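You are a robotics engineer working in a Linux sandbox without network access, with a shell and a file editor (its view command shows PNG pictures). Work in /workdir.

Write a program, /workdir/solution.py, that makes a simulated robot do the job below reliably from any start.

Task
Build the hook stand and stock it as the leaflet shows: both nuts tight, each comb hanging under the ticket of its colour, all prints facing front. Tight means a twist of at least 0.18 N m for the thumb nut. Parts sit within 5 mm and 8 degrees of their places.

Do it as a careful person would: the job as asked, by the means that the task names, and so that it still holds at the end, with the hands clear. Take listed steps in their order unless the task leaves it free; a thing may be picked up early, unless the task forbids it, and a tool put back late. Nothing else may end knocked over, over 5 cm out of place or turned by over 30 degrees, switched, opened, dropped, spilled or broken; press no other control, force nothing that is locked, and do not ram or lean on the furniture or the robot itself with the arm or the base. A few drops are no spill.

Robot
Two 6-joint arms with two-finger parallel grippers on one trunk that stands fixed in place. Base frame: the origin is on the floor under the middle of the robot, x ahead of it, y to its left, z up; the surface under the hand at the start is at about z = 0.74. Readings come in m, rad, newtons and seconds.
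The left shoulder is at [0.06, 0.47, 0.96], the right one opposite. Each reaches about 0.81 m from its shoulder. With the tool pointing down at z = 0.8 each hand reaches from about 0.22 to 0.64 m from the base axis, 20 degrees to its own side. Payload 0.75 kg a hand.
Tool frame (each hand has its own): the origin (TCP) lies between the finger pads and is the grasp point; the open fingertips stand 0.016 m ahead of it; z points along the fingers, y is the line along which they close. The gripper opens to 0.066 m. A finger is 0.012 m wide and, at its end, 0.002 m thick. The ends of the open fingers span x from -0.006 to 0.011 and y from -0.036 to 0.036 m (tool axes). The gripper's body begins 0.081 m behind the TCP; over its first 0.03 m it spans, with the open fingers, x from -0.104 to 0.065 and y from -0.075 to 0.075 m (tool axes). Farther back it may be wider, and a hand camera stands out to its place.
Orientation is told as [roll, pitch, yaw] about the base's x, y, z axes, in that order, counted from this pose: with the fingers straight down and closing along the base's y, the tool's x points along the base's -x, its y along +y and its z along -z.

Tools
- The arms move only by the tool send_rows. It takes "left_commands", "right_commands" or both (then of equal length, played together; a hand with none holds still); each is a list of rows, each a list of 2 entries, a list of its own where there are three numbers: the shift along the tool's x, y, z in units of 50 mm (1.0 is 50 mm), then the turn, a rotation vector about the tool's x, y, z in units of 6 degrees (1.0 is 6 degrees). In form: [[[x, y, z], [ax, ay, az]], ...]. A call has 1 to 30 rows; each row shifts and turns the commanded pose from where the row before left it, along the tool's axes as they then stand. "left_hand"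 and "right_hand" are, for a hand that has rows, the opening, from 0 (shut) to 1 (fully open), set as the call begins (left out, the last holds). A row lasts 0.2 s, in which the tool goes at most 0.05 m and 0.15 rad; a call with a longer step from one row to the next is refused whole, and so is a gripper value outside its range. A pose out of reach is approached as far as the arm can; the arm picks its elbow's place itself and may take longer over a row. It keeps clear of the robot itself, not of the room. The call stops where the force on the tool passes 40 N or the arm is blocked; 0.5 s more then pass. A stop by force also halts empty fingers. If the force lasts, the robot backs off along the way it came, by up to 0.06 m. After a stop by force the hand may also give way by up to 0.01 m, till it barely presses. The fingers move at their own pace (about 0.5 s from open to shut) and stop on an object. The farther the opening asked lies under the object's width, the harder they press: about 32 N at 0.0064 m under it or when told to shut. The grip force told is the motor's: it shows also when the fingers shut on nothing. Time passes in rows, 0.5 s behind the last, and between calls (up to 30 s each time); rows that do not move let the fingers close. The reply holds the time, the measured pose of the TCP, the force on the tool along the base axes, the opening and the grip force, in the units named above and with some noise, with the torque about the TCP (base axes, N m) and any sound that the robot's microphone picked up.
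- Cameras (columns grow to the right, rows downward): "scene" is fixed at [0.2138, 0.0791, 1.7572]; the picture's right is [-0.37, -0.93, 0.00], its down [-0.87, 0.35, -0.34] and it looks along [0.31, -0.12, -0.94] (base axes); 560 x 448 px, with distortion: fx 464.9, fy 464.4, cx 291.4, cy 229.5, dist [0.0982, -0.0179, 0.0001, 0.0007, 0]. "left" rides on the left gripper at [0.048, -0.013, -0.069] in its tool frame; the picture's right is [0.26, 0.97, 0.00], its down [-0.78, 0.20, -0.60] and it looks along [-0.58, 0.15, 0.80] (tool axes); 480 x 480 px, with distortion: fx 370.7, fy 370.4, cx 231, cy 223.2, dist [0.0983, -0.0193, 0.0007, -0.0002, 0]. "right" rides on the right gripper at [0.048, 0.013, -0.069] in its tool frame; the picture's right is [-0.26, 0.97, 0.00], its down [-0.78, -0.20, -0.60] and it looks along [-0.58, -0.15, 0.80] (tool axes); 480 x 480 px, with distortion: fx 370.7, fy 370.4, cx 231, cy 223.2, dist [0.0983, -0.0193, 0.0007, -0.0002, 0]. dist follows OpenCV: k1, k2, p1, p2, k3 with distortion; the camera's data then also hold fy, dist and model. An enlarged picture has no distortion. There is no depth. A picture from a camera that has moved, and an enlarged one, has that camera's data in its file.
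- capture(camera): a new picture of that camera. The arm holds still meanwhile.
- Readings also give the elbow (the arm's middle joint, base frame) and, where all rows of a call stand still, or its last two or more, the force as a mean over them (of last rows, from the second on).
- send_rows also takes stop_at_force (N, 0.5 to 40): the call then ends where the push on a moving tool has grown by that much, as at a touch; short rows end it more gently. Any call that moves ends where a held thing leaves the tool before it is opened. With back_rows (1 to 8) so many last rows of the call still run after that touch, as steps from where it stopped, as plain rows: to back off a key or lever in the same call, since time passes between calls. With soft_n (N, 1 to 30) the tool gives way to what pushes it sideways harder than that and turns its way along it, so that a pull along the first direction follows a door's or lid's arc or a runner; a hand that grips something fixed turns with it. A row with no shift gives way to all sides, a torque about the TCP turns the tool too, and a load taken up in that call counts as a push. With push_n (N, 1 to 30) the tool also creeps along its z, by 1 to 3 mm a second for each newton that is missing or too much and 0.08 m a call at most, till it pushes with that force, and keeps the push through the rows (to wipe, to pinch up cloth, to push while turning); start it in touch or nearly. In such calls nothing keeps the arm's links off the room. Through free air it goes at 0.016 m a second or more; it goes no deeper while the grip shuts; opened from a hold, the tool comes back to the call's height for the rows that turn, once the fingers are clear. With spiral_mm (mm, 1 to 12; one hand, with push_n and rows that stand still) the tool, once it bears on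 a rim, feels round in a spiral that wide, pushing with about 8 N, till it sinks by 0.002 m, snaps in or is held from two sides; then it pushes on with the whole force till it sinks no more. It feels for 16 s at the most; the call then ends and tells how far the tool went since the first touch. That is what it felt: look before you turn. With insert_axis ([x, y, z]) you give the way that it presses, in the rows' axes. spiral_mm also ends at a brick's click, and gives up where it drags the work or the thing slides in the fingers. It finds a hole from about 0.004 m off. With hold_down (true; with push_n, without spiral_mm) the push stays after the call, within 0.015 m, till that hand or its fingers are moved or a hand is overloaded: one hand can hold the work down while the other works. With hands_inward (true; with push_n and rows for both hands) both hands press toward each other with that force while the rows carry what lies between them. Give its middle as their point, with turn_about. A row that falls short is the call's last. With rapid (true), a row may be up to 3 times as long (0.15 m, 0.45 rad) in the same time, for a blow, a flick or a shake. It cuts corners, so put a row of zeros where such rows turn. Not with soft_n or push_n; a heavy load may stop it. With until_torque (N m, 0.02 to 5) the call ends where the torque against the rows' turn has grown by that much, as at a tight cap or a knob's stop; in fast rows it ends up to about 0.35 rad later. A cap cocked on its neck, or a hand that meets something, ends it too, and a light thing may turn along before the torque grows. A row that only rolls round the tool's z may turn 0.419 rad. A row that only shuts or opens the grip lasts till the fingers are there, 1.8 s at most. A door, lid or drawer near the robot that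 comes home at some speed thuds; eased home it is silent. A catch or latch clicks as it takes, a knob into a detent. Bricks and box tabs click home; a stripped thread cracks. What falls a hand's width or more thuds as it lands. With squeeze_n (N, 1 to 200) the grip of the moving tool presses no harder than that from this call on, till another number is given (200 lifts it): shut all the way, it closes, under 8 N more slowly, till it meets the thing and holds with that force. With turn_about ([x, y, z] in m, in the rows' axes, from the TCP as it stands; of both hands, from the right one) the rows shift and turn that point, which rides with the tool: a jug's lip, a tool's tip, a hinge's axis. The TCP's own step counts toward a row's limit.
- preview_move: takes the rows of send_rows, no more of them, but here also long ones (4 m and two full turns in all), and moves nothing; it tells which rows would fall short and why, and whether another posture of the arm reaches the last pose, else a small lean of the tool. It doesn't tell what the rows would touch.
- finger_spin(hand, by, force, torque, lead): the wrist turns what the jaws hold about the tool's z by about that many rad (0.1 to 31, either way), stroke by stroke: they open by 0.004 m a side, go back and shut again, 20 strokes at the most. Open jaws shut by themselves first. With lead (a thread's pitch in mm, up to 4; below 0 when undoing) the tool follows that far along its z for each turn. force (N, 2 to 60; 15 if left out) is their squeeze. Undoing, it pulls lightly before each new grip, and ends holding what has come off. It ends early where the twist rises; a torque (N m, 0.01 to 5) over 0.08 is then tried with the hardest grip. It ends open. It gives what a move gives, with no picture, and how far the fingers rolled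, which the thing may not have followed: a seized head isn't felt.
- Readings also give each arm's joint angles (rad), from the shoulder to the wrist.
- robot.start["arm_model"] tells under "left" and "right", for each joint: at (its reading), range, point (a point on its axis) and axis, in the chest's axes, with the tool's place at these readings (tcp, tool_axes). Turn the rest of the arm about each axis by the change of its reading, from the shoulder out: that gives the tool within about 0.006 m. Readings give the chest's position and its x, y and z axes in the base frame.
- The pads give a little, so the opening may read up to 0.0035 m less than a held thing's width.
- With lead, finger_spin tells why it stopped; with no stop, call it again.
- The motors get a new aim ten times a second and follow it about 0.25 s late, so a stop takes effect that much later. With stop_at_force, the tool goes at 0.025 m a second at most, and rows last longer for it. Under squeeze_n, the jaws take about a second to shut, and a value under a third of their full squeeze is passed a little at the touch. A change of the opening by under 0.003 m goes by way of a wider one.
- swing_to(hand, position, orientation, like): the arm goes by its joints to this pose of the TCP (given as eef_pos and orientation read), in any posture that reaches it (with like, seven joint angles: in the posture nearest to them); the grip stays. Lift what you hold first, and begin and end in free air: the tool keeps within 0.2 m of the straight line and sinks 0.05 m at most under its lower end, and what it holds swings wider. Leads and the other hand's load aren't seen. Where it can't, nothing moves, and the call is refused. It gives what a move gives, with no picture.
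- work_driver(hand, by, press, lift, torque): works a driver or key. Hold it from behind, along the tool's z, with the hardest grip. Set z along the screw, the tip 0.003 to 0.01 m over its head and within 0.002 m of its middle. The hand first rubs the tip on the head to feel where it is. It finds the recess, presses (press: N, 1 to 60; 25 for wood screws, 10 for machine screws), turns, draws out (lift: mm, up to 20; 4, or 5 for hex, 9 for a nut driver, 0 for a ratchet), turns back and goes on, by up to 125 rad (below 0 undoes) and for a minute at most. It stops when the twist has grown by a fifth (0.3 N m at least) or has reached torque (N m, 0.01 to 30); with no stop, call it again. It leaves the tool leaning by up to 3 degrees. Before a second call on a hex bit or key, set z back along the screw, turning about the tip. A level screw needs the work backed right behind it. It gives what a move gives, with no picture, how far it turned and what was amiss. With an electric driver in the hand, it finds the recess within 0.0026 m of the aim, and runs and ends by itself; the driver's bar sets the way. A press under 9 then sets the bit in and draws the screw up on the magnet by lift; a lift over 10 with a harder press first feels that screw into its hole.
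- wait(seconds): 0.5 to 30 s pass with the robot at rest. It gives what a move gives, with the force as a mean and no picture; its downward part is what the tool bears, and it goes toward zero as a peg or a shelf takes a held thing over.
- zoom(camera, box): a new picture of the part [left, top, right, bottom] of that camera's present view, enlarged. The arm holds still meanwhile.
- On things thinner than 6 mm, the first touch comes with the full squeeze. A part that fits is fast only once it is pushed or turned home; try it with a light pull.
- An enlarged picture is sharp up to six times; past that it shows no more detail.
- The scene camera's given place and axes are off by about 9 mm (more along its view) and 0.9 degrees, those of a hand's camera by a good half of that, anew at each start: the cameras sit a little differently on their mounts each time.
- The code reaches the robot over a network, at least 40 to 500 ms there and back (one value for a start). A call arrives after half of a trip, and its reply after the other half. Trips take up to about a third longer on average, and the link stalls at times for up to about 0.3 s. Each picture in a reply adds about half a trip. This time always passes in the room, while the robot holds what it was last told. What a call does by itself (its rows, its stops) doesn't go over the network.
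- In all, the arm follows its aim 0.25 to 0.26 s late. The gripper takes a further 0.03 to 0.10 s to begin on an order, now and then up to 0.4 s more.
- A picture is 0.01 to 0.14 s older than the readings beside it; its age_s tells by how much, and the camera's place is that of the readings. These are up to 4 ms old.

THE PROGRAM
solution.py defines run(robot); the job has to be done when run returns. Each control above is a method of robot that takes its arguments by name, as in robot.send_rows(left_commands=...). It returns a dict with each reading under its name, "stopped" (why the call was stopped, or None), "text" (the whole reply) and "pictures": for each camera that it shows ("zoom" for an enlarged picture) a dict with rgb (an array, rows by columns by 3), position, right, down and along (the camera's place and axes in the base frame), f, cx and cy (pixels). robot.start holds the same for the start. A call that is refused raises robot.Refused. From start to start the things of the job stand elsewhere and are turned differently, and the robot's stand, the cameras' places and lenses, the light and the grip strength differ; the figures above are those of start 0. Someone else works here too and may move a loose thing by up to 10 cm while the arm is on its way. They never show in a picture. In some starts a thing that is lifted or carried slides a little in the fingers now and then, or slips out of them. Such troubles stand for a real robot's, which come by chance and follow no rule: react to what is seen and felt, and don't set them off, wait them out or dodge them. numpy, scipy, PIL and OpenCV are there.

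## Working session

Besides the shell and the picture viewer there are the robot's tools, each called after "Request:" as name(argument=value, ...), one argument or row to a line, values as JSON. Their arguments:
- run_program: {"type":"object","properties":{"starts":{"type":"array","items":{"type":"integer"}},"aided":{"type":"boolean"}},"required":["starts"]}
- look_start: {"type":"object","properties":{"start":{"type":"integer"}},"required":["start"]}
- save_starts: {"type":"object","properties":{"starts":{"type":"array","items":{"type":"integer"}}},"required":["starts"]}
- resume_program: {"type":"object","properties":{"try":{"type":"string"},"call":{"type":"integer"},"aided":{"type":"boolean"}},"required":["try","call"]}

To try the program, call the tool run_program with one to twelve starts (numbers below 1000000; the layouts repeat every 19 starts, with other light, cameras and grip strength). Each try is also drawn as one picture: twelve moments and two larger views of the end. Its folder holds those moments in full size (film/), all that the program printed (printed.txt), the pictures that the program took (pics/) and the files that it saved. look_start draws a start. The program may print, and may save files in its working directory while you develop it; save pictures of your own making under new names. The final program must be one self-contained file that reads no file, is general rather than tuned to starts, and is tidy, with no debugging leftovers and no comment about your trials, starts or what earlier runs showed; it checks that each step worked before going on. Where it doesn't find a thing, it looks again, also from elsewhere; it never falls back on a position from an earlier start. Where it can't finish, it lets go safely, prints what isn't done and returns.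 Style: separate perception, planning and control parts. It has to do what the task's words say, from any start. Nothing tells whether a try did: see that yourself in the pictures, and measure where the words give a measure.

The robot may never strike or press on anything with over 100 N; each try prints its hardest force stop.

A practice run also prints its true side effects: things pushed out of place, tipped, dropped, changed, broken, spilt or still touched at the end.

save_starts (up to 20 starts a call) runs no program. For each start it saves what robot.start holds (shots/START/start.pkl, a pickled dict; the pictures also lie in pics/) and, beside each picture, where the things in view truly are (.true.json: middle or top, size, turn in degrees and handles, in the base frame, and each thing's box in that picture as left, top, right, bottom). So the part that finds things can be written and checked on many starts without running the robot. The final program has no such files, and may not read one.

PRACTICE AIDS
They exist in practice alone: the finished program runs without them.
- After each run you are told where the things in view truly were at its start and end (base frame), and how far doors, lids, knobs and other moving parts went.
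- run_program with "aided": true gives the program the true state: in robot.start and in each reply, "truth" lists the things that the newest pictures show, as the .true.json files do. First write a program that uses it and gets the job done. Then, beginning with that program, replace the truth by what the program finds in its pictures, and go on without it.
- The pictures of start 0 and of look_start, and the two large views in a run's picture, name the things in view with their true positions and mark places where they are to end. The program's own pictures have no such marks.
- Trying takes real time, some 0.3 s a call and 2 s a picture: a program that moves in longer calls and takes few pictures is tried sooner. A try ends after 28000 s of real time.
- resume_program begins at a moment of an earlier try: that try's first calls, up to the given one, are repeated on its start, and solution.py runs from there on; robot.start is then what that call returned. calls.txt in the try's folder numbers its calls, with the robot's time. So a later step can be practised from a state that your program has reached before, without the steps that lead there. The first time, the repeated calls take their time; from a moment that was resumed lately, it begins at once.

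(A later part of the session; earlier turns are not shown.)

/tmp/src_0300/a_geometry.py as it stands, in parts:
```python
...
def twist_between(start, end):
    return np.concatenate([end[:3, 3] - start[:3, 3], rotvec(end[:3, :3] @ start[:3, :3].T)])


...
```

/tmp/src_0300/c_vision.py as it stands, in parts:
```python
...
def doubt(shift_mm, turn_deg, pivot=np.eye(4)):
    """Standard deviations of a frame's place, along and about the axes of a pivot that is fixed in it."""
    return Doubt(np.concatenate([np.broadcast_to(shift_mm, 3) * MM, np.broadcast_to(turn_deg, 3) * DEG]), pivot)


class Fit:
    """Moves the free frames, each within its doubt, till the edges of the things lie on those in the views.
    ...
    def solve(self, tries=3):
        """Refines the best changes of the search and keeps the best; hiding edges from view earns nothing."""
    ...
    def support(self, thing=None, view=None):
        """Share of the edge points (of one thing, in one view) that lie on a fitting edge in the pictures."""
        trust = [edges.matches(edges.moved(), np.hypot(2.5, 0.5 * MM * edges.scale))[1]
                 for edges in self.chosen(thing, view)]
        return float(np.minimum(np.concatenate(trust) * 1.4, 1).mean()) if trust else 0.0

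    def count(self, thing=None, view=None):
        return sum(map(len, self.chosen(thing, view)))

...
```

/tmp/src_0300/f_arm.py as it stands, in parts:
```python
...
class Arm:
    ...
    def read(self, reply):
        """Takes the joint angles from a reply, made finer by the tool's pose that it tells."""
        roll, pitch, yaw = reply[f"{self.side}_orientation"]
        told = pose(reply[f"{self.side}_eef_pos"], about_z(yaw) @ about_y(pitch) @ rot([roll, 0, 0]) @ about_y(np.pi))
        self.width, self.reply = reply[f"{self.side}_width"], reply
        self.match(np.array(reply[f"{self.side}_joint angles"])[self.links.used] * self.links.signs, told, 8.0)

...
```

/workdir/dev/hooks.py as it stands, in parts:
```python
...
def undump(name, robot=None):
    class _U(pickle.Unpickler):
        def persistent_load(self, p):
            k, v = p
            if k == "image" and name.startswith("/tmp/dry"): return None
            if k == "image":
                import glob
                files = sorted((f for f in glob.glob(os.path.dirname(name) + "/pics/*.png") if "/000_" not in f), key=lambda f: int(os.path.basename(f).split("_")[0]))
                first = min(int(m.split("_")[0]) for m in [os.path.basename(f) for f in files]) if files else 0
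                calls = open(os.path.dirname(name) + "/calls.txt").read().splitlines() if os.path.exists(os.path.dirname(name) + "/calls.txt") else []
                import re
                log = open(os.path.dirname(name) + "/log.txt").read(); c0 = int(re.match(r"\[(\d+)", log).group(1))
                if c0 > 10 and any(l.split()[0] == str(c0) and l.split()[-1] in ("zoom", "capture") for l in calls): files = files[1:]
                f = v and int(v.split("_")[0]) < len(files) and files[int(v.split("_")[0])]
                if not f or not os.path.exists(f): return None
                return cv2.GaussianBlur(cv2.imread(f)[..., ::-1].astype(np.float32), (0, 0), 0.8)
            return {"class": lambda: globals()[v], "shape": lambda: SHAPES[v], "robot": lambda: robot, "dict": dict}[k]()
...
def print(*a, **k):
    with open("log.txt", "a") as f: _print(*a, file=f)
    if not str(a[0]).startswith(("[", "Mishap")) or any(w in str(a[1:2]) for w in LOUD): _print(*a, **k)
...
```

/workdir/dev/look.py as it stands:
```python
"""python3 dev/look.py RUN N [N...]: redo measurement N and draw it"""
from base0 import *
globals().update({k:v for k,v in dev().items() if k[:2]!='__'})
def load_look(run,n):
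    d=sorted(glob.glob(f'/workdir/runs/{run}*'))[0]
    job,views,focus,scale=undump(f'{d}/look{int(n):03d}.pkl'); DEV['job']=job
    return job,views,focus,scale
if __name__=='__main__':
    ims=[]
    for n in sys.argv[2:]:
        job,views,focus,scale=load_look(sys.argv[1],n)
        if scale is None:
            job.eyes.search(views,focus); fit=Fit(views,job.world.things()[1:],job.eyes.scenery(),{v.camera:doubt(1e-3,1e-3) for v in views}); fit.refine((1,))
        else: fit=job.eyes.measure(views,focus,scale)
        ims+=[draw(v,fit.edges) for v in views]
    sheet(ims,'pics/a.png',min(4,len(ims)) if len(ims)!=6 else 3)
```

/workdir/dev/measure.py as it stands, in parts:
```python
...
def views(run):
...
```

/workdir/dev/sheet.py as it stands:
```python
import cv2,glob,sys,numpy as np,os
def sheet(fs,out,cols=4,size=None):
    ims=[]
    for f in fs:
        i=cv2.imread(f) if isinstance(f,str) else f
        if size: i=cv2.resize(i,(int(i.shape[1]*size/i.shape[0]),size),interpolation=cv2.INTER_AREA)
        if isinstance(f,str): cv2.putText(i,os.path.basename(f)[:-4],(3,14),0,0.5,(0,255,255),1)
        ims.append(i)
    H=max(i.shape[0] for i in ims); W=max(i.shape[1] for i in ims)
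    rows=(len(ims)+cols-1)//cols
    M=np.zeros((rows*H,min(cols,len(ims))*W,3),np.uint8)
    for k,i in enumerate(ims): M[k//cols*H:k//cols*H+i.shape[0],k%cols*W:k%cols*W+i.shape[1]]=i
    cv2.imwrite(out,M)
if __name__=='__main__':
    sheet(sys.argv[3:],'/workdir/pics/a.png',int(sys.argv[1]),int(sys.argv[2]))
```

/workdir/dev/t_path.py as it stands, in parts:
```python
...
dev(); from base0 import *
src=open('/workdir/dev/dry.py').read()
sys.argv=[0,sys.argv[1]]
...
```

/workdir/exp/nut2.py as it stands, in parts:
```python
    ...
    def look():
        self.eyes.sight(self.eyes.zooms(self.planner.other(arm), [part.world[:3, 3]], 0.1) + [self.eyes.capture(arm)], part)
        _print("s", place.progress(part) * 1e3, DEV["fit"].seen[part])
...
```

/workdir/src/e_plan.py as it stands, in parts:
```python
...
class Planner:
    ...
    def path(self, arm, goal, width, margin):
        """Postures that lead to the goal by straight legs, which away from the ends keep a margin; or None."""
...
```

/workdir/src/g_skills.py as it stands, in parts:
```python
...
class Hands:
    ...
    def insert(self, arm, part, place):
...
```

View /workdir/pics/a.png

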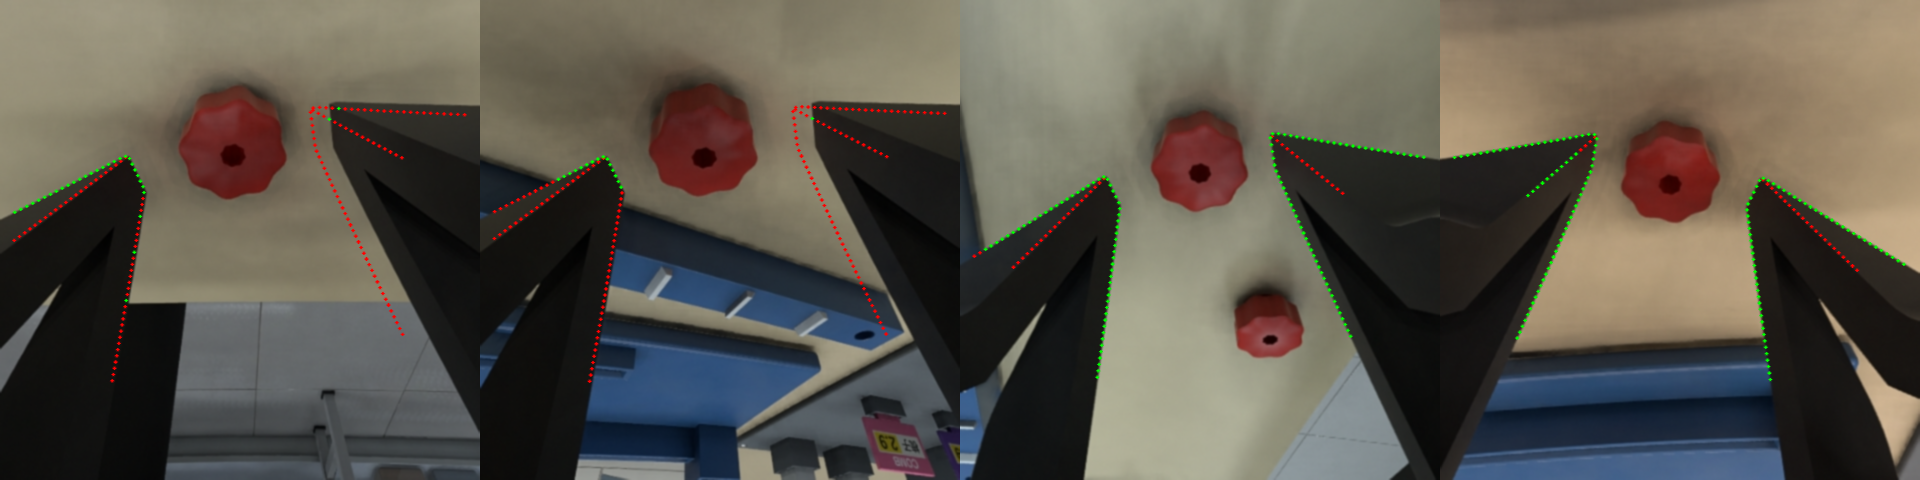

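```bash
cd /workdir; cat > /tmp/n2.py <<'E'
import sys,re; sys.path.insert(0,'/workdir/dev')
from look import *
for d in sorted(glob.glob('/workdir/runs/03[15]_*')+glob.glob('/workdir/runs/04[04]_*')):
    run=os.path.basename(d); log=open(d+'/log.txt').read()
    for side in ('left','right'):
        ns=re.findall(r'step err.*\n.*look(\d+) x1.0 \d+_'+side+r':',log)[:3]
        for n in ns[:2]:
            try: job,views,focus,scale=load_look(run,n)
            except Exception as e: print(run,n,repr(e)[:80]); continue
            arm=[a for a in job.arms if a.side==side][0]
            if views[0].image is None or arm.held: continue
            c=arm.camera.local.copy(); arm.camera.local=arm.told_mount
            f=Fit(views[:1],arm.fingers,arm.fingers,{arm.camera:doubt(3.3,0.4)}).solve()
            print(run,side,n,f'w {arm.width*1e3:.0f} sup {f.support():.2f}/{f.count()} vs told',twist_between(arm.told_mount,arm.camera.local)*U,'vs calib',twist_between(c,arm.camera.local)*U)
E
python3 /tmp/n2.py 2>&1 | grep -v look; rm -f pics/a.png; python3 dev/sheet.py 4 400 runs/044_start34/pics/0{17,19,22,24}_left.png runs/044_start34/pics/0{30,32,35,37}_right.png
```

```text
031_start20 left 23 w 47 sup 0.81/119 vs told [ 1.65  6.46 -1.09 -0.59 -0.41  1.54] vs calib [-0.37 -1.14 -0.23 -0.09  0.13 -0.23]
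031_start20 left 28 w 38 sup 0.74/123 vs told [ 0.8   4.65 -2.   -0.6  -0.12  0.2 ] vs calib [-1.22 -2.94 -1.14 -0.1   0.41 -1.57]
031_start20 right 14 w 45 sup 0.72/161 vs told [ 1.05 -4.27 -0.88  0.21  0.26  0.14] vs calib [-0.06 -0.02 -0.05 -0.02  0.02  0.03]
031_start20 right 19 w 30 sup 0.94/127 vs told [ 0.96 -4.24 -0.87  0.22  0.29  0.18] vs calib [-0.14  0.02 -0.04 -0.    0.06  0.07]
031_start24 left 18 w 45 sup 0.85/116 vs told [ 3.79 -3.3  -7.49 -0.01  0.02 -0.49] vs calib [ 1.39 -4.6  -6.51 -0.2   0.24 -1.42]
031_start24 left 26 w 46 sup 0.81/119 vs told [ 2.36 -0.25 -1.53 -0.05 -0.24  0.6 ] vs calib [-0.04 -1.55 -0.55 -0.24 -0.03 -0.33]
031_start24 right 14 w 45 sup 0.92/125 vs told [-1.01 -0.63  4.51  0.19  0.41 -0.03] vs calib [-0.27 -0.17  0.21 -0.07  0.06 -0.  ]
031_start24 right 22 w 38 sup 0.77/174 vs told [-1.32 -0.7   5.08  0.19  0.44 -0.02] vs calib [-0.58 -0.25  0.78 -0.06  0.09  0.  ]
031_start26 left 14 w 45 sup 1.00/120 vs told [ 6.88  2.23 -5.07 -0.16 -0.05 -0.04] vs calib [-0.41 -0.01  0.58 -0.    0.06 -0.08]
031_start26 left 26 w 46 sup 0.74/159 vs told [ 6.95  2.24 -5.29 -0.15 -0.02 -0.03] vs calib [-0.35  0.    0.36  0.    0.09 -0.07]
031_start26 right 18 w 45 sup 0.72/156 vs told [ 0.69  0.1  -1.66 -0.18 -0.2   0.68] vs calib [-0.1  -0.22  0.22 -0.09 -0.   -0.05]
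031_start26 right 22 w 30 sup 0.98/126 vs told [ 0.67  0.14 -1.82 -0.18 -0.15  0.71] vs calib [-0.11 -0.18  0.06 -0.09  0.04 -0.01]
031_start27 left 14 w 45 sup 0.62/179 vs told [ 0.74  1.81  5.13  0.11  0.13 -0.52] vs calib [-0.17  0.16 -0.09  0.1   0.12  0.01]
031_start27 left 18 w 37 sup 0.69/191 vs told [ 0.84  1.69  4.92  0.07  0.13 -0.55] vs calib [-0.07  0.05 -0.3   0.05  0.12 -0.03]
031_start27 right 23 w 45 sup 0.98/128 vs told [ 1.74 -1.03  5.26 -0.02 -0.36  0.26] vs calib [-0.16  0.   -0.31 -0.02  0.19  0.04]
031_start27 right 32 w 30 sup 0.85/158 vs told [ 1.7  -0.98  5.26 -0.03 -0.36  0.34] vs calib [-0.21  0.05 -0.31 -0.04  0.19  0.12]
031_start31 left 14 w 45 sup 0.72/156 vs told [-3.12  2.17 -2.91 -0.27  0.02  0.  ] vs calib [-0.16  0.05  0.06  0.04  0.07 -0.04]
031_start31 left 18 w 38 sup 0.78/157 vs told [-3.07  2.15 -3.17 -0.27  0.04 -0.  ] vs calib [-0.11  0.02 -0.21  0.04  0.09 -0.04]
031_start31 right 22 w 45 sup 0.99/118 vs told [ 3.97 -1.9  -5.83  0.36 -0.02  0.28] vs calib [-0.19  0.02 -0.74 -0.02  0.27  0.01]
031_start31 right 34 w 46 sup 0.90/153 vs told [ 3.67 -2.37 -4.75  0.21 -0.11  0.15] vs calib [-0.48 -0.46  0.34 -0.17  0.18 -0.12]
035_start21 left 20 w 45 sup 0.90/118 vs told [-4.44 -7.02  1.12  0.39 -0.13 -0.5 ] vs calib [-0.04  0.05 -0.43  0.06  0.12  0.01]
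035_start21 left 30 w 30 sup 0.89/157 vs told [-4.11 -6.16  1.06  0.83 -0.25 -0.21] vs calib [ 0.29  0.91 -0.49  0.5  -0.01  0.3 ]
035_start21 right 15 w 45 sup 0.75/161 vs told [-6.11  1.72  2.75 -0.04  0.33  0.26] vs calib [-0.15 -0.07  0.29  0.    0.    0.  ]
035_start21 right 25 w 38 sup 1.00/124 vs told [-6.08  1.72  2.62 -0.05  0.33  0.28] vs calib [-0.11 -0.07  0.16 -0.01 -0.    0.02]
035_start22 left 33 w 45 sup 0.66/173 vs told [-0.9  -0.74  5.73  0.12  0.06 -0.15] vs calib [-0.38 -0.09  0.55 -0.07  0.05 -0.12]
035_start22 left 47 w 46 sup 0.86/178 vs told [-0.84 -0.27  5.95  0.34 -0.02  0.01] vs calib [-0.31  0.38  0.77  0.15 -0.02  0.04]
035_start22 right 15 w 45 sup 0.81/161 vs told [-4.37  2.94  3.5  -0.24  0.25  0.59] vs calib [ 0.07 -0.64 -0.17 -0.31  0.   -0.21]
035_start22 right 21 w 45 sup 0.64/161 vs told [-4.34  3.2   3.27 -0.12  0.29  0.63] vs calib [ 0.1  -0.38 -0.4  -0.2   0.04 -0.17]
035_start28 left 15 w 45 sup 0.75/164 vs told [ 1.04 -2.93  1.43 -0.32 -0.07 -0.13] vs calib [-0.08  0.15 -0.28  0.09  0.12  0.03]
035_start28 left 25 w 38 sup 0.78/165 vs told [ 0.84 -2.83  1.76 -0.3  -0.04 -0.12] vs calib [-0.29  0.25  0.05  0.11  0.15  0.03]
035_start28 right 20 w 37 sup 0.68/162 vs told [ 1.29 -4.33 -0.85  0.6   0.26  0.04] vs calib [-0.44 -0.14  0.6  -0.06  0.07  0.01]
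035_start28 right 33 w 30 sup 0.80/127 vs told [ 1.23 -4.3  -0.8   0.58  0.27  0.09] vs calib [-0.5  -0.11  0.65 -0.08  0.08  0.07]
040_start34 right 15 w 37 sup 0.97/134 vs told [-8.13 -3.87  8.68 -0.08 -0.15  0.32] vs calib [-2.8   1.9   9.24 -0.72 -0.23  0.83]
040_start34 right 20 w 45 sup 0.35/157 vs told [-4.17 -5.27 -2.16  0.04 -0.08  0.01] vs calib [ 1.16  0.49 -1.61 -0.59 -0.16  0.52]
040_start54 right 15 w 37 sup 0.64/160 vs told [ 4.01  2.05 -2.61 -0.13 -0.6   0.05] vs calib [ 0.32 -0.66 -0.76 -0.24  0.03 -0.3 ]
040_start54 right 21 w 37 sup 0.86/159 vs told [ 3.42  2.25 -1.6  -0.02 -0.52  0.19] vs calib [-0.27 -0.45  0.24 -0.14  0.1  -0.16]
044_start104 left 50 w 47 sup 0.95/118 vs told [ 2.28 -0.26 -3.06 -0.15 -0.29 -0.16] vs calib [-0.06  0.2  -0.16  0.09  0.06  0.05]
044_start104 left 55 w 39 sup 0.94/160 vs told [ 2.46  0.14 -3.41  0.05 -0.27 -0.  ] vs calib [ 0.13  0.6  -0.5   0.28  0.08  0.21]
044_start104 right 15 w 38 sup 0.86/143 vs told [ 2.02 -0.58  4.46  0.3  -0.03  0.45] vs calib [-0.37 -0.41  0.29 -0.16  0.12 -0.12]
044_start104 right 52 w 47 sup 0.70/179 vs told [ 1.87 -0.61  4.8   0.29 -0.04  0.47] vs calib [-0.53 -0.44  0.63 -0.17  0.11 -0.1 ]
044_start109 left 15 w 45 sup 0.84/154 vs told [ 3.78 -1.38 -4.56  0.29  0.03 -0.64] vs calib [-0.14  0.31 -0.64  0.14  0.25  0.13]
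044_start109 left 25 w 38 sup 0.79/159 vs told [ 3.47 -1.47 -3.86  0.21  0.01 -0.72] vs calib [-0.45  0.22  0.07  0.06  0.23  0.05]
044_start109 right 20 w 45 sup 0.72/162 vs told [-1.45  1.95  1.01  0.11  0.29  0.3 ] vs calib [-0.12 -0.23  0.19 -0.1   0.01 -0.04]
044_start109 right 32 w 33 sup 0.89/142 vs told [-1.44  1.89  0.85  0.07  0.31  0.29] vs calib [-0.11 -0.29  0.03 -0.15  0.03 -0.05]
044_start137 left 25 w 47 sup 0.86/144 vs told [ 4.91  2.69 -9.04 -0.7  -0.1  -0.21] vs calib [ 1.77 -4.54 -7.68  0.01  0.37 -1.49]
044_start137 left 30 w 37 sup 0.97/144 vs told [ 5.08  2.98 -9.22 -0.59 -0.14 -0.08] vs calib [ 1.94 -4.25 -7.85  0.12  0.33 -1.36]
044_start137 right 15 w 45 sup 0.76/154 vs told [ 4.21 -0.09 -4.36 -0.22 -0.11  0.66] vs calib [ 0.16  0.07 -0.44  0.01  0.02  0.02]
044_start137 right 20 w 38 sup 0.99/158 vs told [ 4.04 -0.85 -3.71 -0.49 -0.15  0.41] vs calib [-0.01 -0.69  0.22 -0.26 -0.02 -0.23]
044_start34 right 16 w 45 sup 0.50/165 vs told [-6.58 -4.83  3.63  0.04  0.02 -0.24] vs calib [-1.25 -3.36  1.75  0.44  0.21 -0.34]
044_start34 right 45 w 46 sup 0.44/163 vs told [-6.46 -4.9   2.92  0.07  0.11 -0.32] vs calib [-1.14 -3.43  1.04  0.47  0.3  -0.43]
```

View /workdir/pics/a.png

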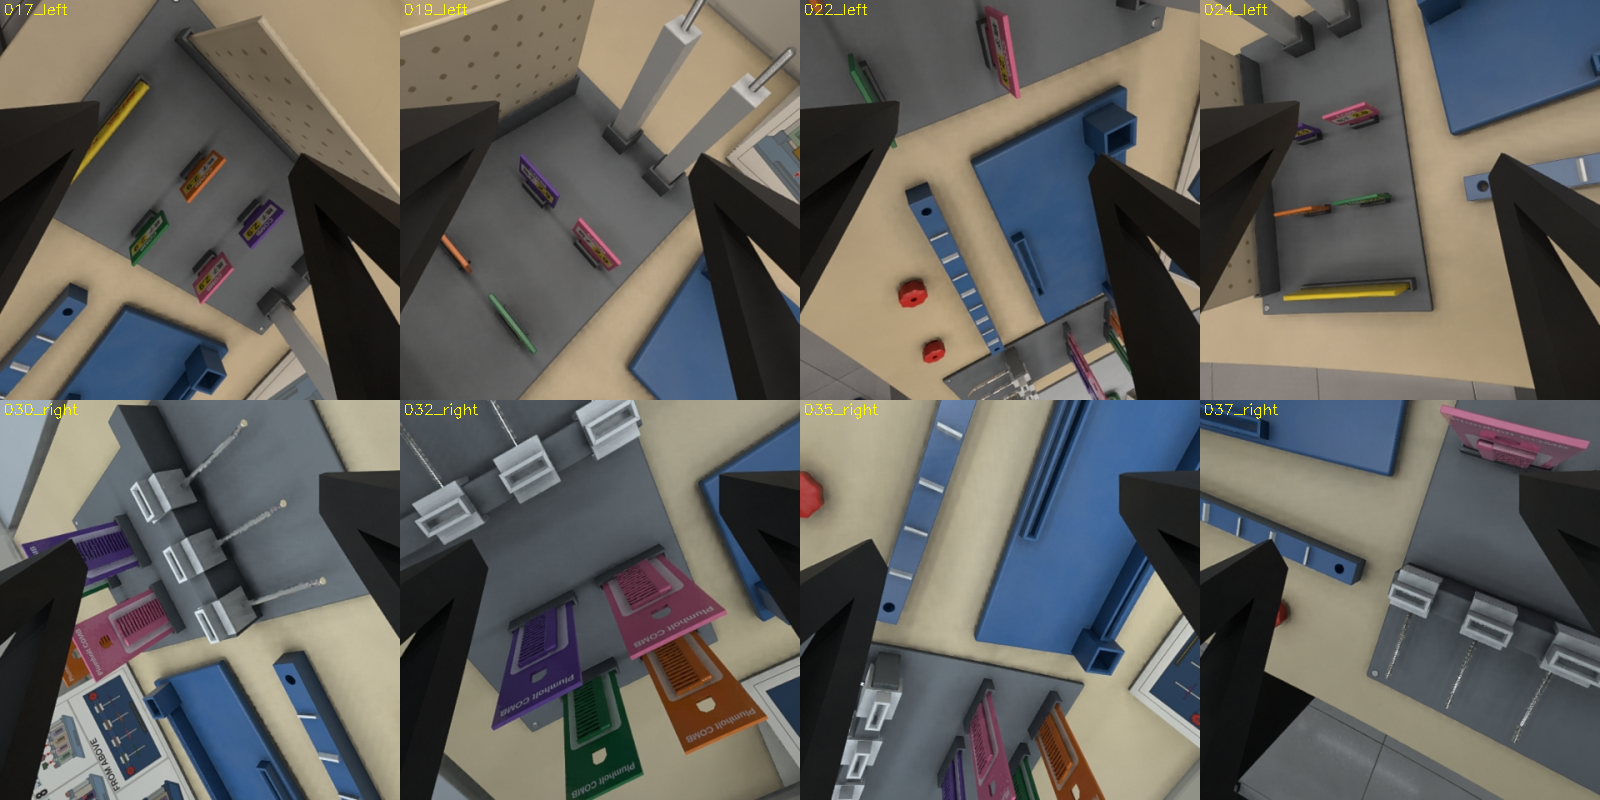

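```bash
cd /workdir; sed -n '/^class Fit/,/^def sightings/p' src/c_vision.py
```

```text
class Fit:
    """Moves the free frames, each within its doubt, till the edges of the things lie on those in the views.

    Edges whose place in a view hangs on one of the pending frames are left out.
    """

    def __init__(self, views, subjects, scenery, free, pending=(), limit=250):
        self.views, self.subjects, self.scenery, self.limit = views, subjects, scenery, limit
        self.frames, self.pending = list(free), set(pending)
        self.doubts = np.concatenate([unsure.sizes for unsure in free.values()])
        self.pivots = [unsure.pivot for unsure in free.values()]
        self.priors = self.state()
        self.edges, self.normal, self.seen = [], np.eye(len(self.doubts)), {}

    def state(self):
        return [frame.local.copy() for frame in self.frames]

    def restore(self, state):
        for frame, local in zip(self.frames, state):
            frame.local = local.copy()

    def sample(self):
        self.edges = []
        for view in self.views:
            things = [thing for thing in self.subjects if self.matters(view, thing)]
            if things:
                caster = Caster(view.camera.world, [thing for thing in self.scenery if self.in_sight(view, thing)])
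                self.edges += [Edges(view, thing, caster, 6, self.limit) for thing in things]
        self.edges = [edges for edges in self.edges if len(edges) >= 3]
        return bool(self.edges)

    def matters(self, view, thing):
        between = set(thing.chain()) ^ set(view.camera.chain())
        return not between & self.pending and not between.isdisjoint(self.frames) and self.in_sight(view, thing)

    @staticmethod
    def in_sight(view, thing):
        corners = apply(inv(view.camera.world) @ thing.world, thing.shape.bounds)
        low, high = view.field
        flat, depth = corners[:, :2], corners[:, 2:]
        return (depth > 0).any() and (flat > low * depth).any(0).all() and (flat < high * depth).any(0).all()

    def jacobian(self, edges):
        """Pixels across the edges for each standard deviation of each free frame."""
        result = np.zeros((len(edges), len(self.doubts)))
        for i, (frame, pivot) in enumerate(zip(self.frames, self.pivots)):
            gradient = edges.gradient(frame, pivot)
            if gradient is not None:
                result[:, 6 * i:6 * i + 6] = gradient
        return result * self.doubts

    def step(self, change):
        for frame, pivot, twist in zip(self.frames, self.pivots, (change * self.doubts).reshape(-1, 6)):
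            frame.local = trued(frame.local @ pivot @ pose(twist[:3], rot(twist[3:])) @ inv(pivot))

    def drift(self):
        moves = [inv(prior @ pivot) @ frame.local @ pivot
                 for prior, frame, pivot in zip(self.priors, self.frames, self.pivots)]
        return np.concatenate([twist_between(np.eye(4), move) for move in moves]) / self.doubts

    def search(self, keep):
        """The best few changes from a coarse search, two principal directions at a time."""
        jacobian = np.vstack([self.jacobian(edges) for edges in self.edges])
        power, axes = np.linalg.eigh(jacobian.T @ jacobian / len(jacobian))
        sizes, axes = np.sqrt(np.maximum(power[::-1], 1e-12)), axes[:, ::-1]
        reach = int(min(3.0 * np.percentile(np.linalg.norm(jacobian, axis=1), 85) + 4, 200))
        for edges in self.edges:
            edges.scan(reach)
        thin = slice(None, None, 1 + len(jacobian) // 350)
        response = np.vstack([edges.response for edges in self.edges])[thin].astype(np.float32)
        effect = (jacobian @ axes)[thin].astype(np.float32)
        rows = np.arange(len(response)) * (response.shape[1] + 2)
        beam = np.zeros((1, len(sizes)))
        for first in range(0, 6, 2):
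            if sizes[first] < 1.0:
                break
            slack = max(1.2, 0.6 * np.linalg.norm(sizes[first + 2:]), sizes[first] / 12)
            table = cv2.dilate(response, np.ones((1, 2 * int(slack) + 1), np.uint8))
            table = cv2.GaussianBlur(table, (0, 1), slack / 2)
            table = np.pad(table - 0.6 * table.mean(1, keepdims=True), ((0, 0), (1, 1)))
            counts = [int(min(3 * sizes[k] / slack, 30)) for k in (first, first + 1)]
            grid = np.array(list(itertools.product(*(np.linspace(-3, 3, 2 * n + 1) * (n > 0) for n in counts))))
            trials = np.repeat(beam, len(grid), 0)
            trials[:, first:first + 2] = np.tile(grid, (len(beam), 1))
            columns = trials[:, :first + 2].astype(np.float32) @ effect[:, :first + 2].T + reach + 2.5
            scores = table.ravel()[rows + np.clip(columns, 0, table.shape[1] - 1).astype(np.int32)].mean(1)
            scores -= 0.004 * (trials ** 2).sum(1)
            beam = []
            while len(beam) < keep + 2 and scores.max() > -9:
                beam.append(trials[scores.argmax()])
                scores[np.linalg.norm((trials - beam[-1]) * sizes, axis=1) < 2 * slack] = -99
            beam = np.array(beam)
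        return beam[:keep] @ axes.T

    def refine(self, tolerances):
        """Gauss-Newton steps with ever stricter matches; gives the share of edge points that were found."""
        if not self.sample():
            return 0.0
        for edges in self.edges:
            edges.scan(2 * tolerances[0] + 2)
        jacobians = [self.jacobian(edges) for edges in self.edges]
        for tolerance in tolerances:
            self.normal, pull = np.eye(len(self.doubts)), -self.drift()
            for edges, jacobian in zip(self.edges, jacobians):
                errors, trust = edges.matches(edges.moved(), np.hypot(tolerance, 0.2 * MM * edges.scale))
                weighted = jacobian.T * trust / (edges.variance + (tolerance / 3) ** 2)
                self.normal += weighted @ jacobian
                pull += weighted @ errors
            self.step(np.linalg.solve(self.normal, pull))
        return self.support()

    def solve(self, tries=3):
        """Refines the best changes of the search and keeps the best; hiding edges from view earns nothing."""
        if not self.sample():
            return self
        start, count, results = self.state(), self.count(), []
        for change in self.search(tries):
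            self.restore(start)
            self.step(change)
            support = self.refine((5, 4, 3, 2, 1.5)) * min(self.count() / count, 1) ** 0.5
            results.append((support - 0.003 * (self.drift() ** 2).sum(), self.state()))
            if support > 0.75:
                break
        self.restore(max(results, key=lambda result: result[0])[1])
        self.refine((2.5, 1.5, 1.2, 1.0))
        return self

    def chosen(self, thing, view):
        return [edges for edges in self.edges if thing in (None, edges.thing) and view in (None, edges.view)]

    def support(self, thing=None, view=None):
        """Share of the edge points (of one thing, in one view) that lie on a fitting edge in the pictures."""
        trust = [edges.matches(edges.moved(), np.hypot(2.5, 0.5 * MM * edges.scale))[1]
                 for edges in self.chosen(thing, view)]
        return float(np.minimum(np.concatenate(trust) * 1.4, 1).mean()) if trust else 0.0

    def count(self, thing=None, view=None):
        return sum(map(len, self.chosen(thing, view)))

    def foresee(self):
        """What these views would tell if their edges showed as they should."""
        self.sample()
        information = np.zeros_like(self.normal)
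        for edges in self.edges:
            jacobian = self.jacobian(edges)
            information += (jacobian.T * np.minimum(edges.strength, 0.6) / (edges.variance + 1)) @ jacobian
        return information

    def spread(self, thing, other, point):
        """Standard deviations of the place of a point of one thing against another (base axes)."""
        effect = np.zeros((6, len(self.doubts)))
        for i, (frame, pivot) in enumerate(zip(self.frames, self.pivots)):
            T = frame.world @ pivot
            block = np.kron(np.eye(2), T[:3, :3])
            block[:3, 3:] = cross(T[:3, :3].T, apply(thing.world, point) - T[:3, 3]).T
            effect[:, 6 * i:6 * i + 6] = block * ((frame in thing.chain()) - (frame in other.chain()))
        effect *= self.doubts
        return np.sqrt(np.diag(effect @ np.linalg.solve(self.normal, effect.T)))


def fit_in_turn(views, subjects, scenery, free, order):
    """Finds some of the free frames one after the other, and then fits them all together."""
    together = Fit(views, subjects, scenery, free)
    for i, frame in enumerate(order):
        Fit(views, subjects, scenery, {frame: free[frame]}, order[i + 1:]).solve()
    together.refine((3, 2, 1.5, 1.2, 1.0))
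    return together


# ======================================================================================
# Perception: finding a thing by its colour and outline
# ======================================================================================

def tones(rgb):
    """Colours as a complex number whose angle is the hue and whose size is the depth of the colour."""
    red, green, blue = np.moveaxis(np.log(np.asarray(rgb, np.float32) + 12), -1, 0)
    return (red - green) / 2 ** 0.5 + 1j * (red + green - 2 * blue) / 6 ** 0.5


def colour_gain(view, scenery):
    """What the picture's channels must be multiplied by to show the known things in their own colours."""
    grid = np.stack(np.meshgrid(*(np.linspace(3, size - 4, 30) for size in view.size)), -1)
    _, expected = Caster(view.camera.world, scenery).cast(view.flats(grid.reshape(-1, 2)))
    known = (expected.mean(1) > 70) & (expected != ROOM_GREY).any(1)
    seen = view.sample(grid).reshape(-1, 3)[known] + 1
    return np.median(expected[known] / seen, 0) if known.sum() > 20 else np.ones(3)


def likeness(rgb, colour):
    """From -1 to 1: whether each pixel has this colour rather than another of the kit or the table."""
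    seen, own, light = tones(rgb), tones(colour), np.mean(rgb, -1)
    if abs(own) < 0.1:
        return np.clip(np.minimum((0.13 - np.abs(seen)) / 0.04, (light - 140) / 20), -1, 1)
    rival = np.min([np.abs(np.angle(seen / tones(paint))) for paint in PALETTE if paint != colour], 0)
    least = min(0.5 if abs(np.angle(own / tones(WOOD))) < 0.9 else 0.1, 0.6 * abs(own))
    tests = (rival - np.abs(np.angle(seen / own))) / 0.1, (np.abs(seen) - least) / 0.05, (light - 25) / 10
    return np.clip(np.min(tests, 0), -1, 1)


def silhouette(view, placed, corner=(0, 0), size=None, scale=1.0):
    """A mask of where these (shape, pose) pairs lie in a window of the view."""
    mask = np.zeros(tuple(view.size if size is None else size)[::-1], np.uint8)
    to_camera = inv(view.camera.world)
    for shape, T in placed:
        hulls = apply(to_camera @ T, shape.hulls)
        for hull in hulls[(hulls[..., 2] > 0.02).all(1)]:
            outline = (view.pixels(hull[:, :2] / hull[:, 2:]) * scale - corner).clip(-4000, 4000)
            cv2.fillConvexPoly(mask, cv2.convexHull(np.int32(outline * 16)), 1, shift=4)
    return mask


def template(view, shape, T, corner, half, scale):
    """Where a shape should show its colour in a window of the view; white shows only on the faces that are lit."""
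    mask = np.float32(silhouette(view, [(shape, T)], corner, (2 * half, 2 * half), scale))
    if abs(tones(shape.colour)) < 0.1:
        flat = view.flats((np.column_stack([columns, rows]) + corner) / scale)
        depth, colour = Caster(view.camera.world, [Frame("", T, None, shape)]).cast(flat)
        mask[rows, columns] = (depth < 8) & (colour.mean(1) > 0.8 * np.mean(shape.colour))
    return mask


def blobs(view, evidence, shape):
    """The pixels in the middle of the largest patches of evidence that could be this shape."""
    gap = 1 + 2 * int(0.04 * shape.radius * view.focal[0] / (view.camera.world[2, 3] - TABLE_HEIGHT))
    patches = cv2.morphologyEx(np.uint8(cv2.blur(evidence, (3, 3)) > 0.3), cv2.MORPH_CLOSE, np.ones((gap, gap)))
    _, _, boxes, middles = cv2.connectedComponentsWithStats(patches)
    depths = apply(inv(view.camera.world), view.on_level(middles, TABLE_HEIGHT + 10 * MM))[:, 2]
    shares = boxes[:, 2:4].max(1) * depths / view.focal[0] / shape.radius
    return [middles[k] for k in 1 + np.argsort(-boxes[1:, 4])[:4] if shares[k] > 0.25]


def sightings(view, evidence, shape, lies, ground, count=4):
```

```bash
cd /workdir; sed -n '1,/^class Fit/p' src/c_vision.py
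```

```text
# ======================================================================================
# Perception: fitting the shapes' edges to pictures
# ======================================================================================

def camera_pose(picture):
    return trued(pose(picture["position"], np.column_stack([picture["right"], picture["down"], picture["along"]])))


class View:
    """One picture, with the frame of the camera that took it (x right, y down, z along)."""

    def __init__(self, picture, camera):
        self.camera = camera
        self.image = cv2.GaussianBlur(picture["rgb"].astype(np.float32), (0, 0), 0.8)
        self.focal = np.array([picture["f"], picture.get("fy", picture["f"])])
        self.centre = np.array([picture["cx"], picture["cy"]])
        self.radial = np.asarray(picture.get("dist", np.zeros(5)))[:2]
        self.size = np.array(self.image.shape[1::-1])
        self.field = self.flats(np.array([[6.0, 6.0], self.size - 7.0]))

    def stretch(self, flat):
        r2 = np.minimum((flat ** 2).sum(-1, keepdims=True), 3.0)
        return 1 + self.radial[0] * r2 + self.radial[1] * r2 ** 2

    def pixels(self, flat):
        return flat * self.stretch(flat) * self.focal + self.centre

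    def flats(self, pixels):
        flat = bent = (np.asarray(pixels, float) - self.centre) / self.focal
        for _ in range(4):
            flat = bent / self.stretch(flat)
        return flat

    def project(self, points):
        seen = apply(inv(self.camera.world), points)
        return self.pixels(seen[..., :2] / np.maximum(seen[..., 2:], 1e-3))

    def on_level(self, pixels, height):
        """Where the rays through these pixels meet a level plane."""
        T, flat = self.camera.world, self.flats(pixels)
        rays = flat @ T[:3, :2].T + T[:3, 2]
        return T[:3, 3] + rays * (height - T[2, 3]) / rays[..., 2:]

    def inside(self, pixels, margin=0.0):
        return ((pixels >= margin) & (pixels <= self.size - 1 - margin)).all(-1)

    def shows(self, points, margin=0.0):
        return (apply(inv(self.camera.world), points)[..., 2] > 0.02) & self.inside(self.project(points), margin)

    def sample(self, pixels):
        grid = np.ascontiguousarray(pixels, np.float32)
        return cv2.remap(self.image, grid, None, cv2.INTER_LINEAR, borderMode=cv2.BORDER_REPLICATE)


class Caster:
    """Tells, for rays of one camera, how far they get and which colour they should meet."""

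    def __init__(self, camera_pose, things):
        to_camera = inv(camera_pose)
        planes, colours, hulls = [], [], []
        for thing in things:
            T, shape = to_camera @ thing.world, thing.shape
            normals = shape.planes[..., :3] @ T[:3, :3].T
            planes.append(np.concatenate([normals, (shape.planes[..., 3] - normals @ T[:3, 3])[..., None]], -1))
            colours.append(shape.colours)
            hulls.append(apply(T, shape.hulls))
        self.planes = np.concatenate(planes).astype(np.float32)
        rise = self.planes[..., :3] @ to_camera[:3, 2]
        self.colours = np.concatenate(colours) * (0.58 + 0.42 * np.clip(rise, -0.4, 1))[..., None]
        hulls = np.concatenate(hulls)
        flat = hulls[..., :2] / np.maximum(hulls[..., 2:], 1e-4)
        self.low, self.high = flat.min(1), flat.max(1)
        self.low[(hulls[..., 2] < 1e-3).any(1)], self.high[(hulls[..., 2] < 1e-3).any(1)] = -9, 9
        self.low[(hulls[..., 2] < 1e-3).all(1)] = 99

    def cast(self, flat):
        depth, colour = np.full(len(flat), 9.0), np.tile(ROOM_GREY, (len(flat), 1))
        if not len(flat):
            return depth, colour
        near = np.nonzero((self.low < flat.max(0)).all(1) & (self.high > flat.min(0)).all(1))[0]
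        low, high, x, y = self.low[near], self.high[near], flat[:, :1], flat[:, 1:]
        ray, solid = np.nonzero((x > low[:, 0]) & (x < high[:, 0]) & (y > low[:, 1]) & (y < high[:, 1]))
        solid = near[solid]
        planes, aim = self.planes[solid], flat[ray].astype(np.float32)
        slope = planes[..., 0] * aim[:, :1] + planes[..., 1] * aim[:, 1:] + planes[..., 2]
        slope[slope == 0] = 1e-9
        reach = -planes[..., 3] / slope
        entries = np.where(slope < 0, reach, -np.inf)
        face, entry = entries.argmax(1), entries.max(1)
        hit = np.nonzero((entry < np.where(slope > 0, reach, np.inf).min(1)) & (entry > 2 * MM))[0]
        hit = hit[np.argsort(-entry[hit])]
        depth[ray[hit]], colour[ray[hit]] = entry[hit], self.colours[solid[hit], face[hit]]
        return depth, colour


class Edges:
    """Points along the edges of one thing that should show in one view, and what the picture has near them."""
    CANDIDATES = 4

    def __init__(self, view, thing, caster, spacing, limit):
        self.view, self.thing = view, thing
        shape, T = thing.shape, inv(view.camera.world) @ thing.world
        edge, fraction = self.spread(view, shape, T, spacing)
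        start, end = shape.corners[shape.ends[edge, 0]], shape.corners[shape.ends[edge, 1]]
        points = start + (end - start) * fraction[:, None]
        seen = apply(T, points)
        ahead = seen + unit(end - start) @ T[:3, :3].T * 1e-4
        flat = seen[:, :2] / seen[:, 2:]
        along = unit(view.pixels(ahead[:, :2] / ahead[:, 2:]) - view.pixels(flat))
        across = along[:, ::-1] * [1, -1]
        step = across * 1.3 / view.focal
        depth, colour = caster.cast(np.vstack([flat - step, flat + step, flat - step / 20, flat + step / 20]))
        depth, colour = depth.reshape(4, -1), colour.reshape(4, -1, 3)
        painted = shape.paint[edge].any(1)
        colour[0, painted] = shape.paint[edge[painted]]
        contrast = (colour[1] - colour[0]) / (colour[1] + colour[0] + 30).mean(1, keepdims=True)
        strength = np.linalg.norm(contrast, axis=1)
        sharp = painted | (np.abs(colour[3] - colour[2]).max(1) > 3)
        clear = (depth[2:].max(0) > seen[:, 2] - 0.4 * MM) & (depth[:2].min(0) > seen[:, 2] - 8 * MM)
        keep = np.nonzero(clear & sharp & (strength > 0.07))[0]
        if len(keep) > limit:
            keep = keep[np.linspace(0, len(keep) - 1, limit).astype(int)]
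        self.edge, self.fraction, self.points = edge[keep], fraction[keep], points[keep]
        self.pixels, self.across, self.along = view.pixels(flat[keep]), across[keep], along[keep]
        self.contrast, self.strength = unit(contrast[keep]), strength[keep]
        self.scale = view.focal[0] / seen[keep, 2]
        repeats = np.minimum(np.bincount(self.edge, minlength=1)[self.edge], 12)
        self.variance = 0.5 ** 2 + repeats * (0.07 * MM * self.scale) ** 2
        self.reach = self.response = self.offsets = self.weights = None

    @staticmethod
    def spread(view, shape, T, spacing):
        """Even steps in the picture along the edges that face the camera."""
        ends = apply(T, shape.corners)[shape.ends]
        facing = np.einsum("efk,ek->ef", shape.normals @ T[:3, :3].T, ends[:, 0]) < 0
        edge = np.nonzero(np.where(shape.outline_only, facing[:, 0] != facing[:, 1], facing.any(1)))[0]
        start, run = ends[edge, 0], ends[edge, 1] - ends[edge, 0]
        (left, top), (right, bottom) = view.field
        walls = np.array([[1, 0, -left], [-1, 0, right], [0, 1, -top], [0, -1, bottom], [0, 0, 1]])
        offset, slope = start @ walls.T - [0, 0, 0, 0, 0.02], run @ walls.T + 1e-12
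        first = np.maximum(np.where(slope > 0, -offset / slope, 0).max(1), 0)
        last = np.minimum(np.where(slope < 0, -offset / slope, 1).min(1), 1)
        shown = last > first
        edge, start, run, first, last = edge[shown], start[shown], run[shown], first[shown], last[shown]
        a, b = start + run * first[:, None], start + run * last[:, None]
        length = np.linalg.norm(a[:, :2] / a[:, 2:] - b[:, :2] / b[:, 2:], axis=1) * view.focal[0]
        count = np.where(length > 2.5, np.maximum(length // spacing, 1), 0).astype(int)
        which = np.repeat(np.arange(len(edge)), count)
        share = (np.arange(len(which)) - np.repeat(np.cumsum(count) - count, count) + 0.5) / count[which]
        share = share * a[which, 2] / (share * a[which, 2] + (1 - share) * b[which, 2])
        return edge[which], first[which] + share * (last - first)[which]

    def __len__(self):
        return len(self.points)

    def scan(self, reach):
        """How much the picture looks like the expected edge, at each pixel across it (0 to 1)."""
        self.reach = reach = int(np.ceil(reach)) + 1
        steps = np.arange(-reach - 1, reach + 2.0)
        line = self.pixels[:, None] + steps[:, None] * self.across[:, None]
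        profile = sum(self.view.sample(line + k * self.along[:, None]) for k in (-1.5, 0, 1.5)) / 3
        change = profile[:, 2:] - profile[:, :-2]
        match = np.einsum("nsk,nk->ns", change, self.contrast)
        agreement = np.maximum(match, 0) / (np.linalg.norm(change, axis=2) + 1e-3)
        rise = np.maximum(match, 0) * self.view.inside(line[:, 1:-1], 1)
        level = (profile[:, 2:] + profile[:, :-2]).mean(2) + 30
        relative = rise * agreement / level / np.minimum(0.05 + 0.25 * self.strength, 0.16)[:, None]
        self.response = relative ** 2 / (relative ** 2 + 0.6)
        before, middle, after = rise[:, :-2], rise[:, 1:-1], rise[:, 2:]
        peaks = np.where((middle > before) & (middle >= after), self.response[:, 1:-1], 0)
        best = np.argsort(-peaks, axis=1)[:, :self.CANDIDATES]
        before, middle, after = (np.take_along_axis(side, best, 1) for side in (before, middle, after))
        self.weights = np.take_along_axis(peaks, best, 1)
        self.offsets = best + 1 - reach + np.clip((after - before) / (4 * middle - 2 * (before + after) + 1e-6), -1, 1)

    def moved(self):
        """How far across its edge each point lies now from where the picture was scanned."""
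        return ((self.view.project(apply(self.thing.world, self.points)) - self.pixels) * self.across).sum(1)

    def gradient(self, frame, pivot):
        """Pixels across the edges for each unit of a twist of this frame, in the axes of its pivot."""
        sign = (frame in self.thing.chain()) - (frame in self.view.camera.chain())
        if not sign:
            return None
        T, points = self.view.camera.world, apply(self.thing.world, self.points)
        seen = (points - T[:3, 3]) @ T[:3, :3]
        flat = seen[:, :2] / seen[:, 2:]
        pull = np.column_stack([self.across, -(self.across * flat).sum(1)]) @ T[:3, :3].T
        pull *= sign * self.view.focal[0] * self.view.stretch(flat) / seen[:, 2:]
        axes = frame.world @ pivot
        return np.hstack([pull @ axes[:3, :3], cross(points - axes[:3, 3], pull) @ axes[:3, :3]])

    def matches(self, moved, tolerance):
        """For each point: the pixels to its likeliest edge in the picture, and the trust in that."""
        errors = self.offsets - moved[:, None]
        trust = self.weights / (1 + (errors / np.reshape(tolerance, (-1, 1))) ** 2) ** 2
        best = trust.argmax(1)[:, None]
        return np.take_along_axis(errors, best, 1)[:, 0], np.take_along_axis(trust, best, 1)[:, 0]


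Doubt = namedtuple("Doubt", "sizes pivot")


def doubt(shift_mm, turn_deg, pivot=np.eye(4)):
    """Standard deviations of a frame's place, along and about the axes of a pivot that is fixed in it."""
    return Doubt(np.concatenate([np.broadcast_to(shift_mm, 3) * MM, np.broadcast_to(turn_deg, 3) * DEG]), pivot)


class Fit:
```

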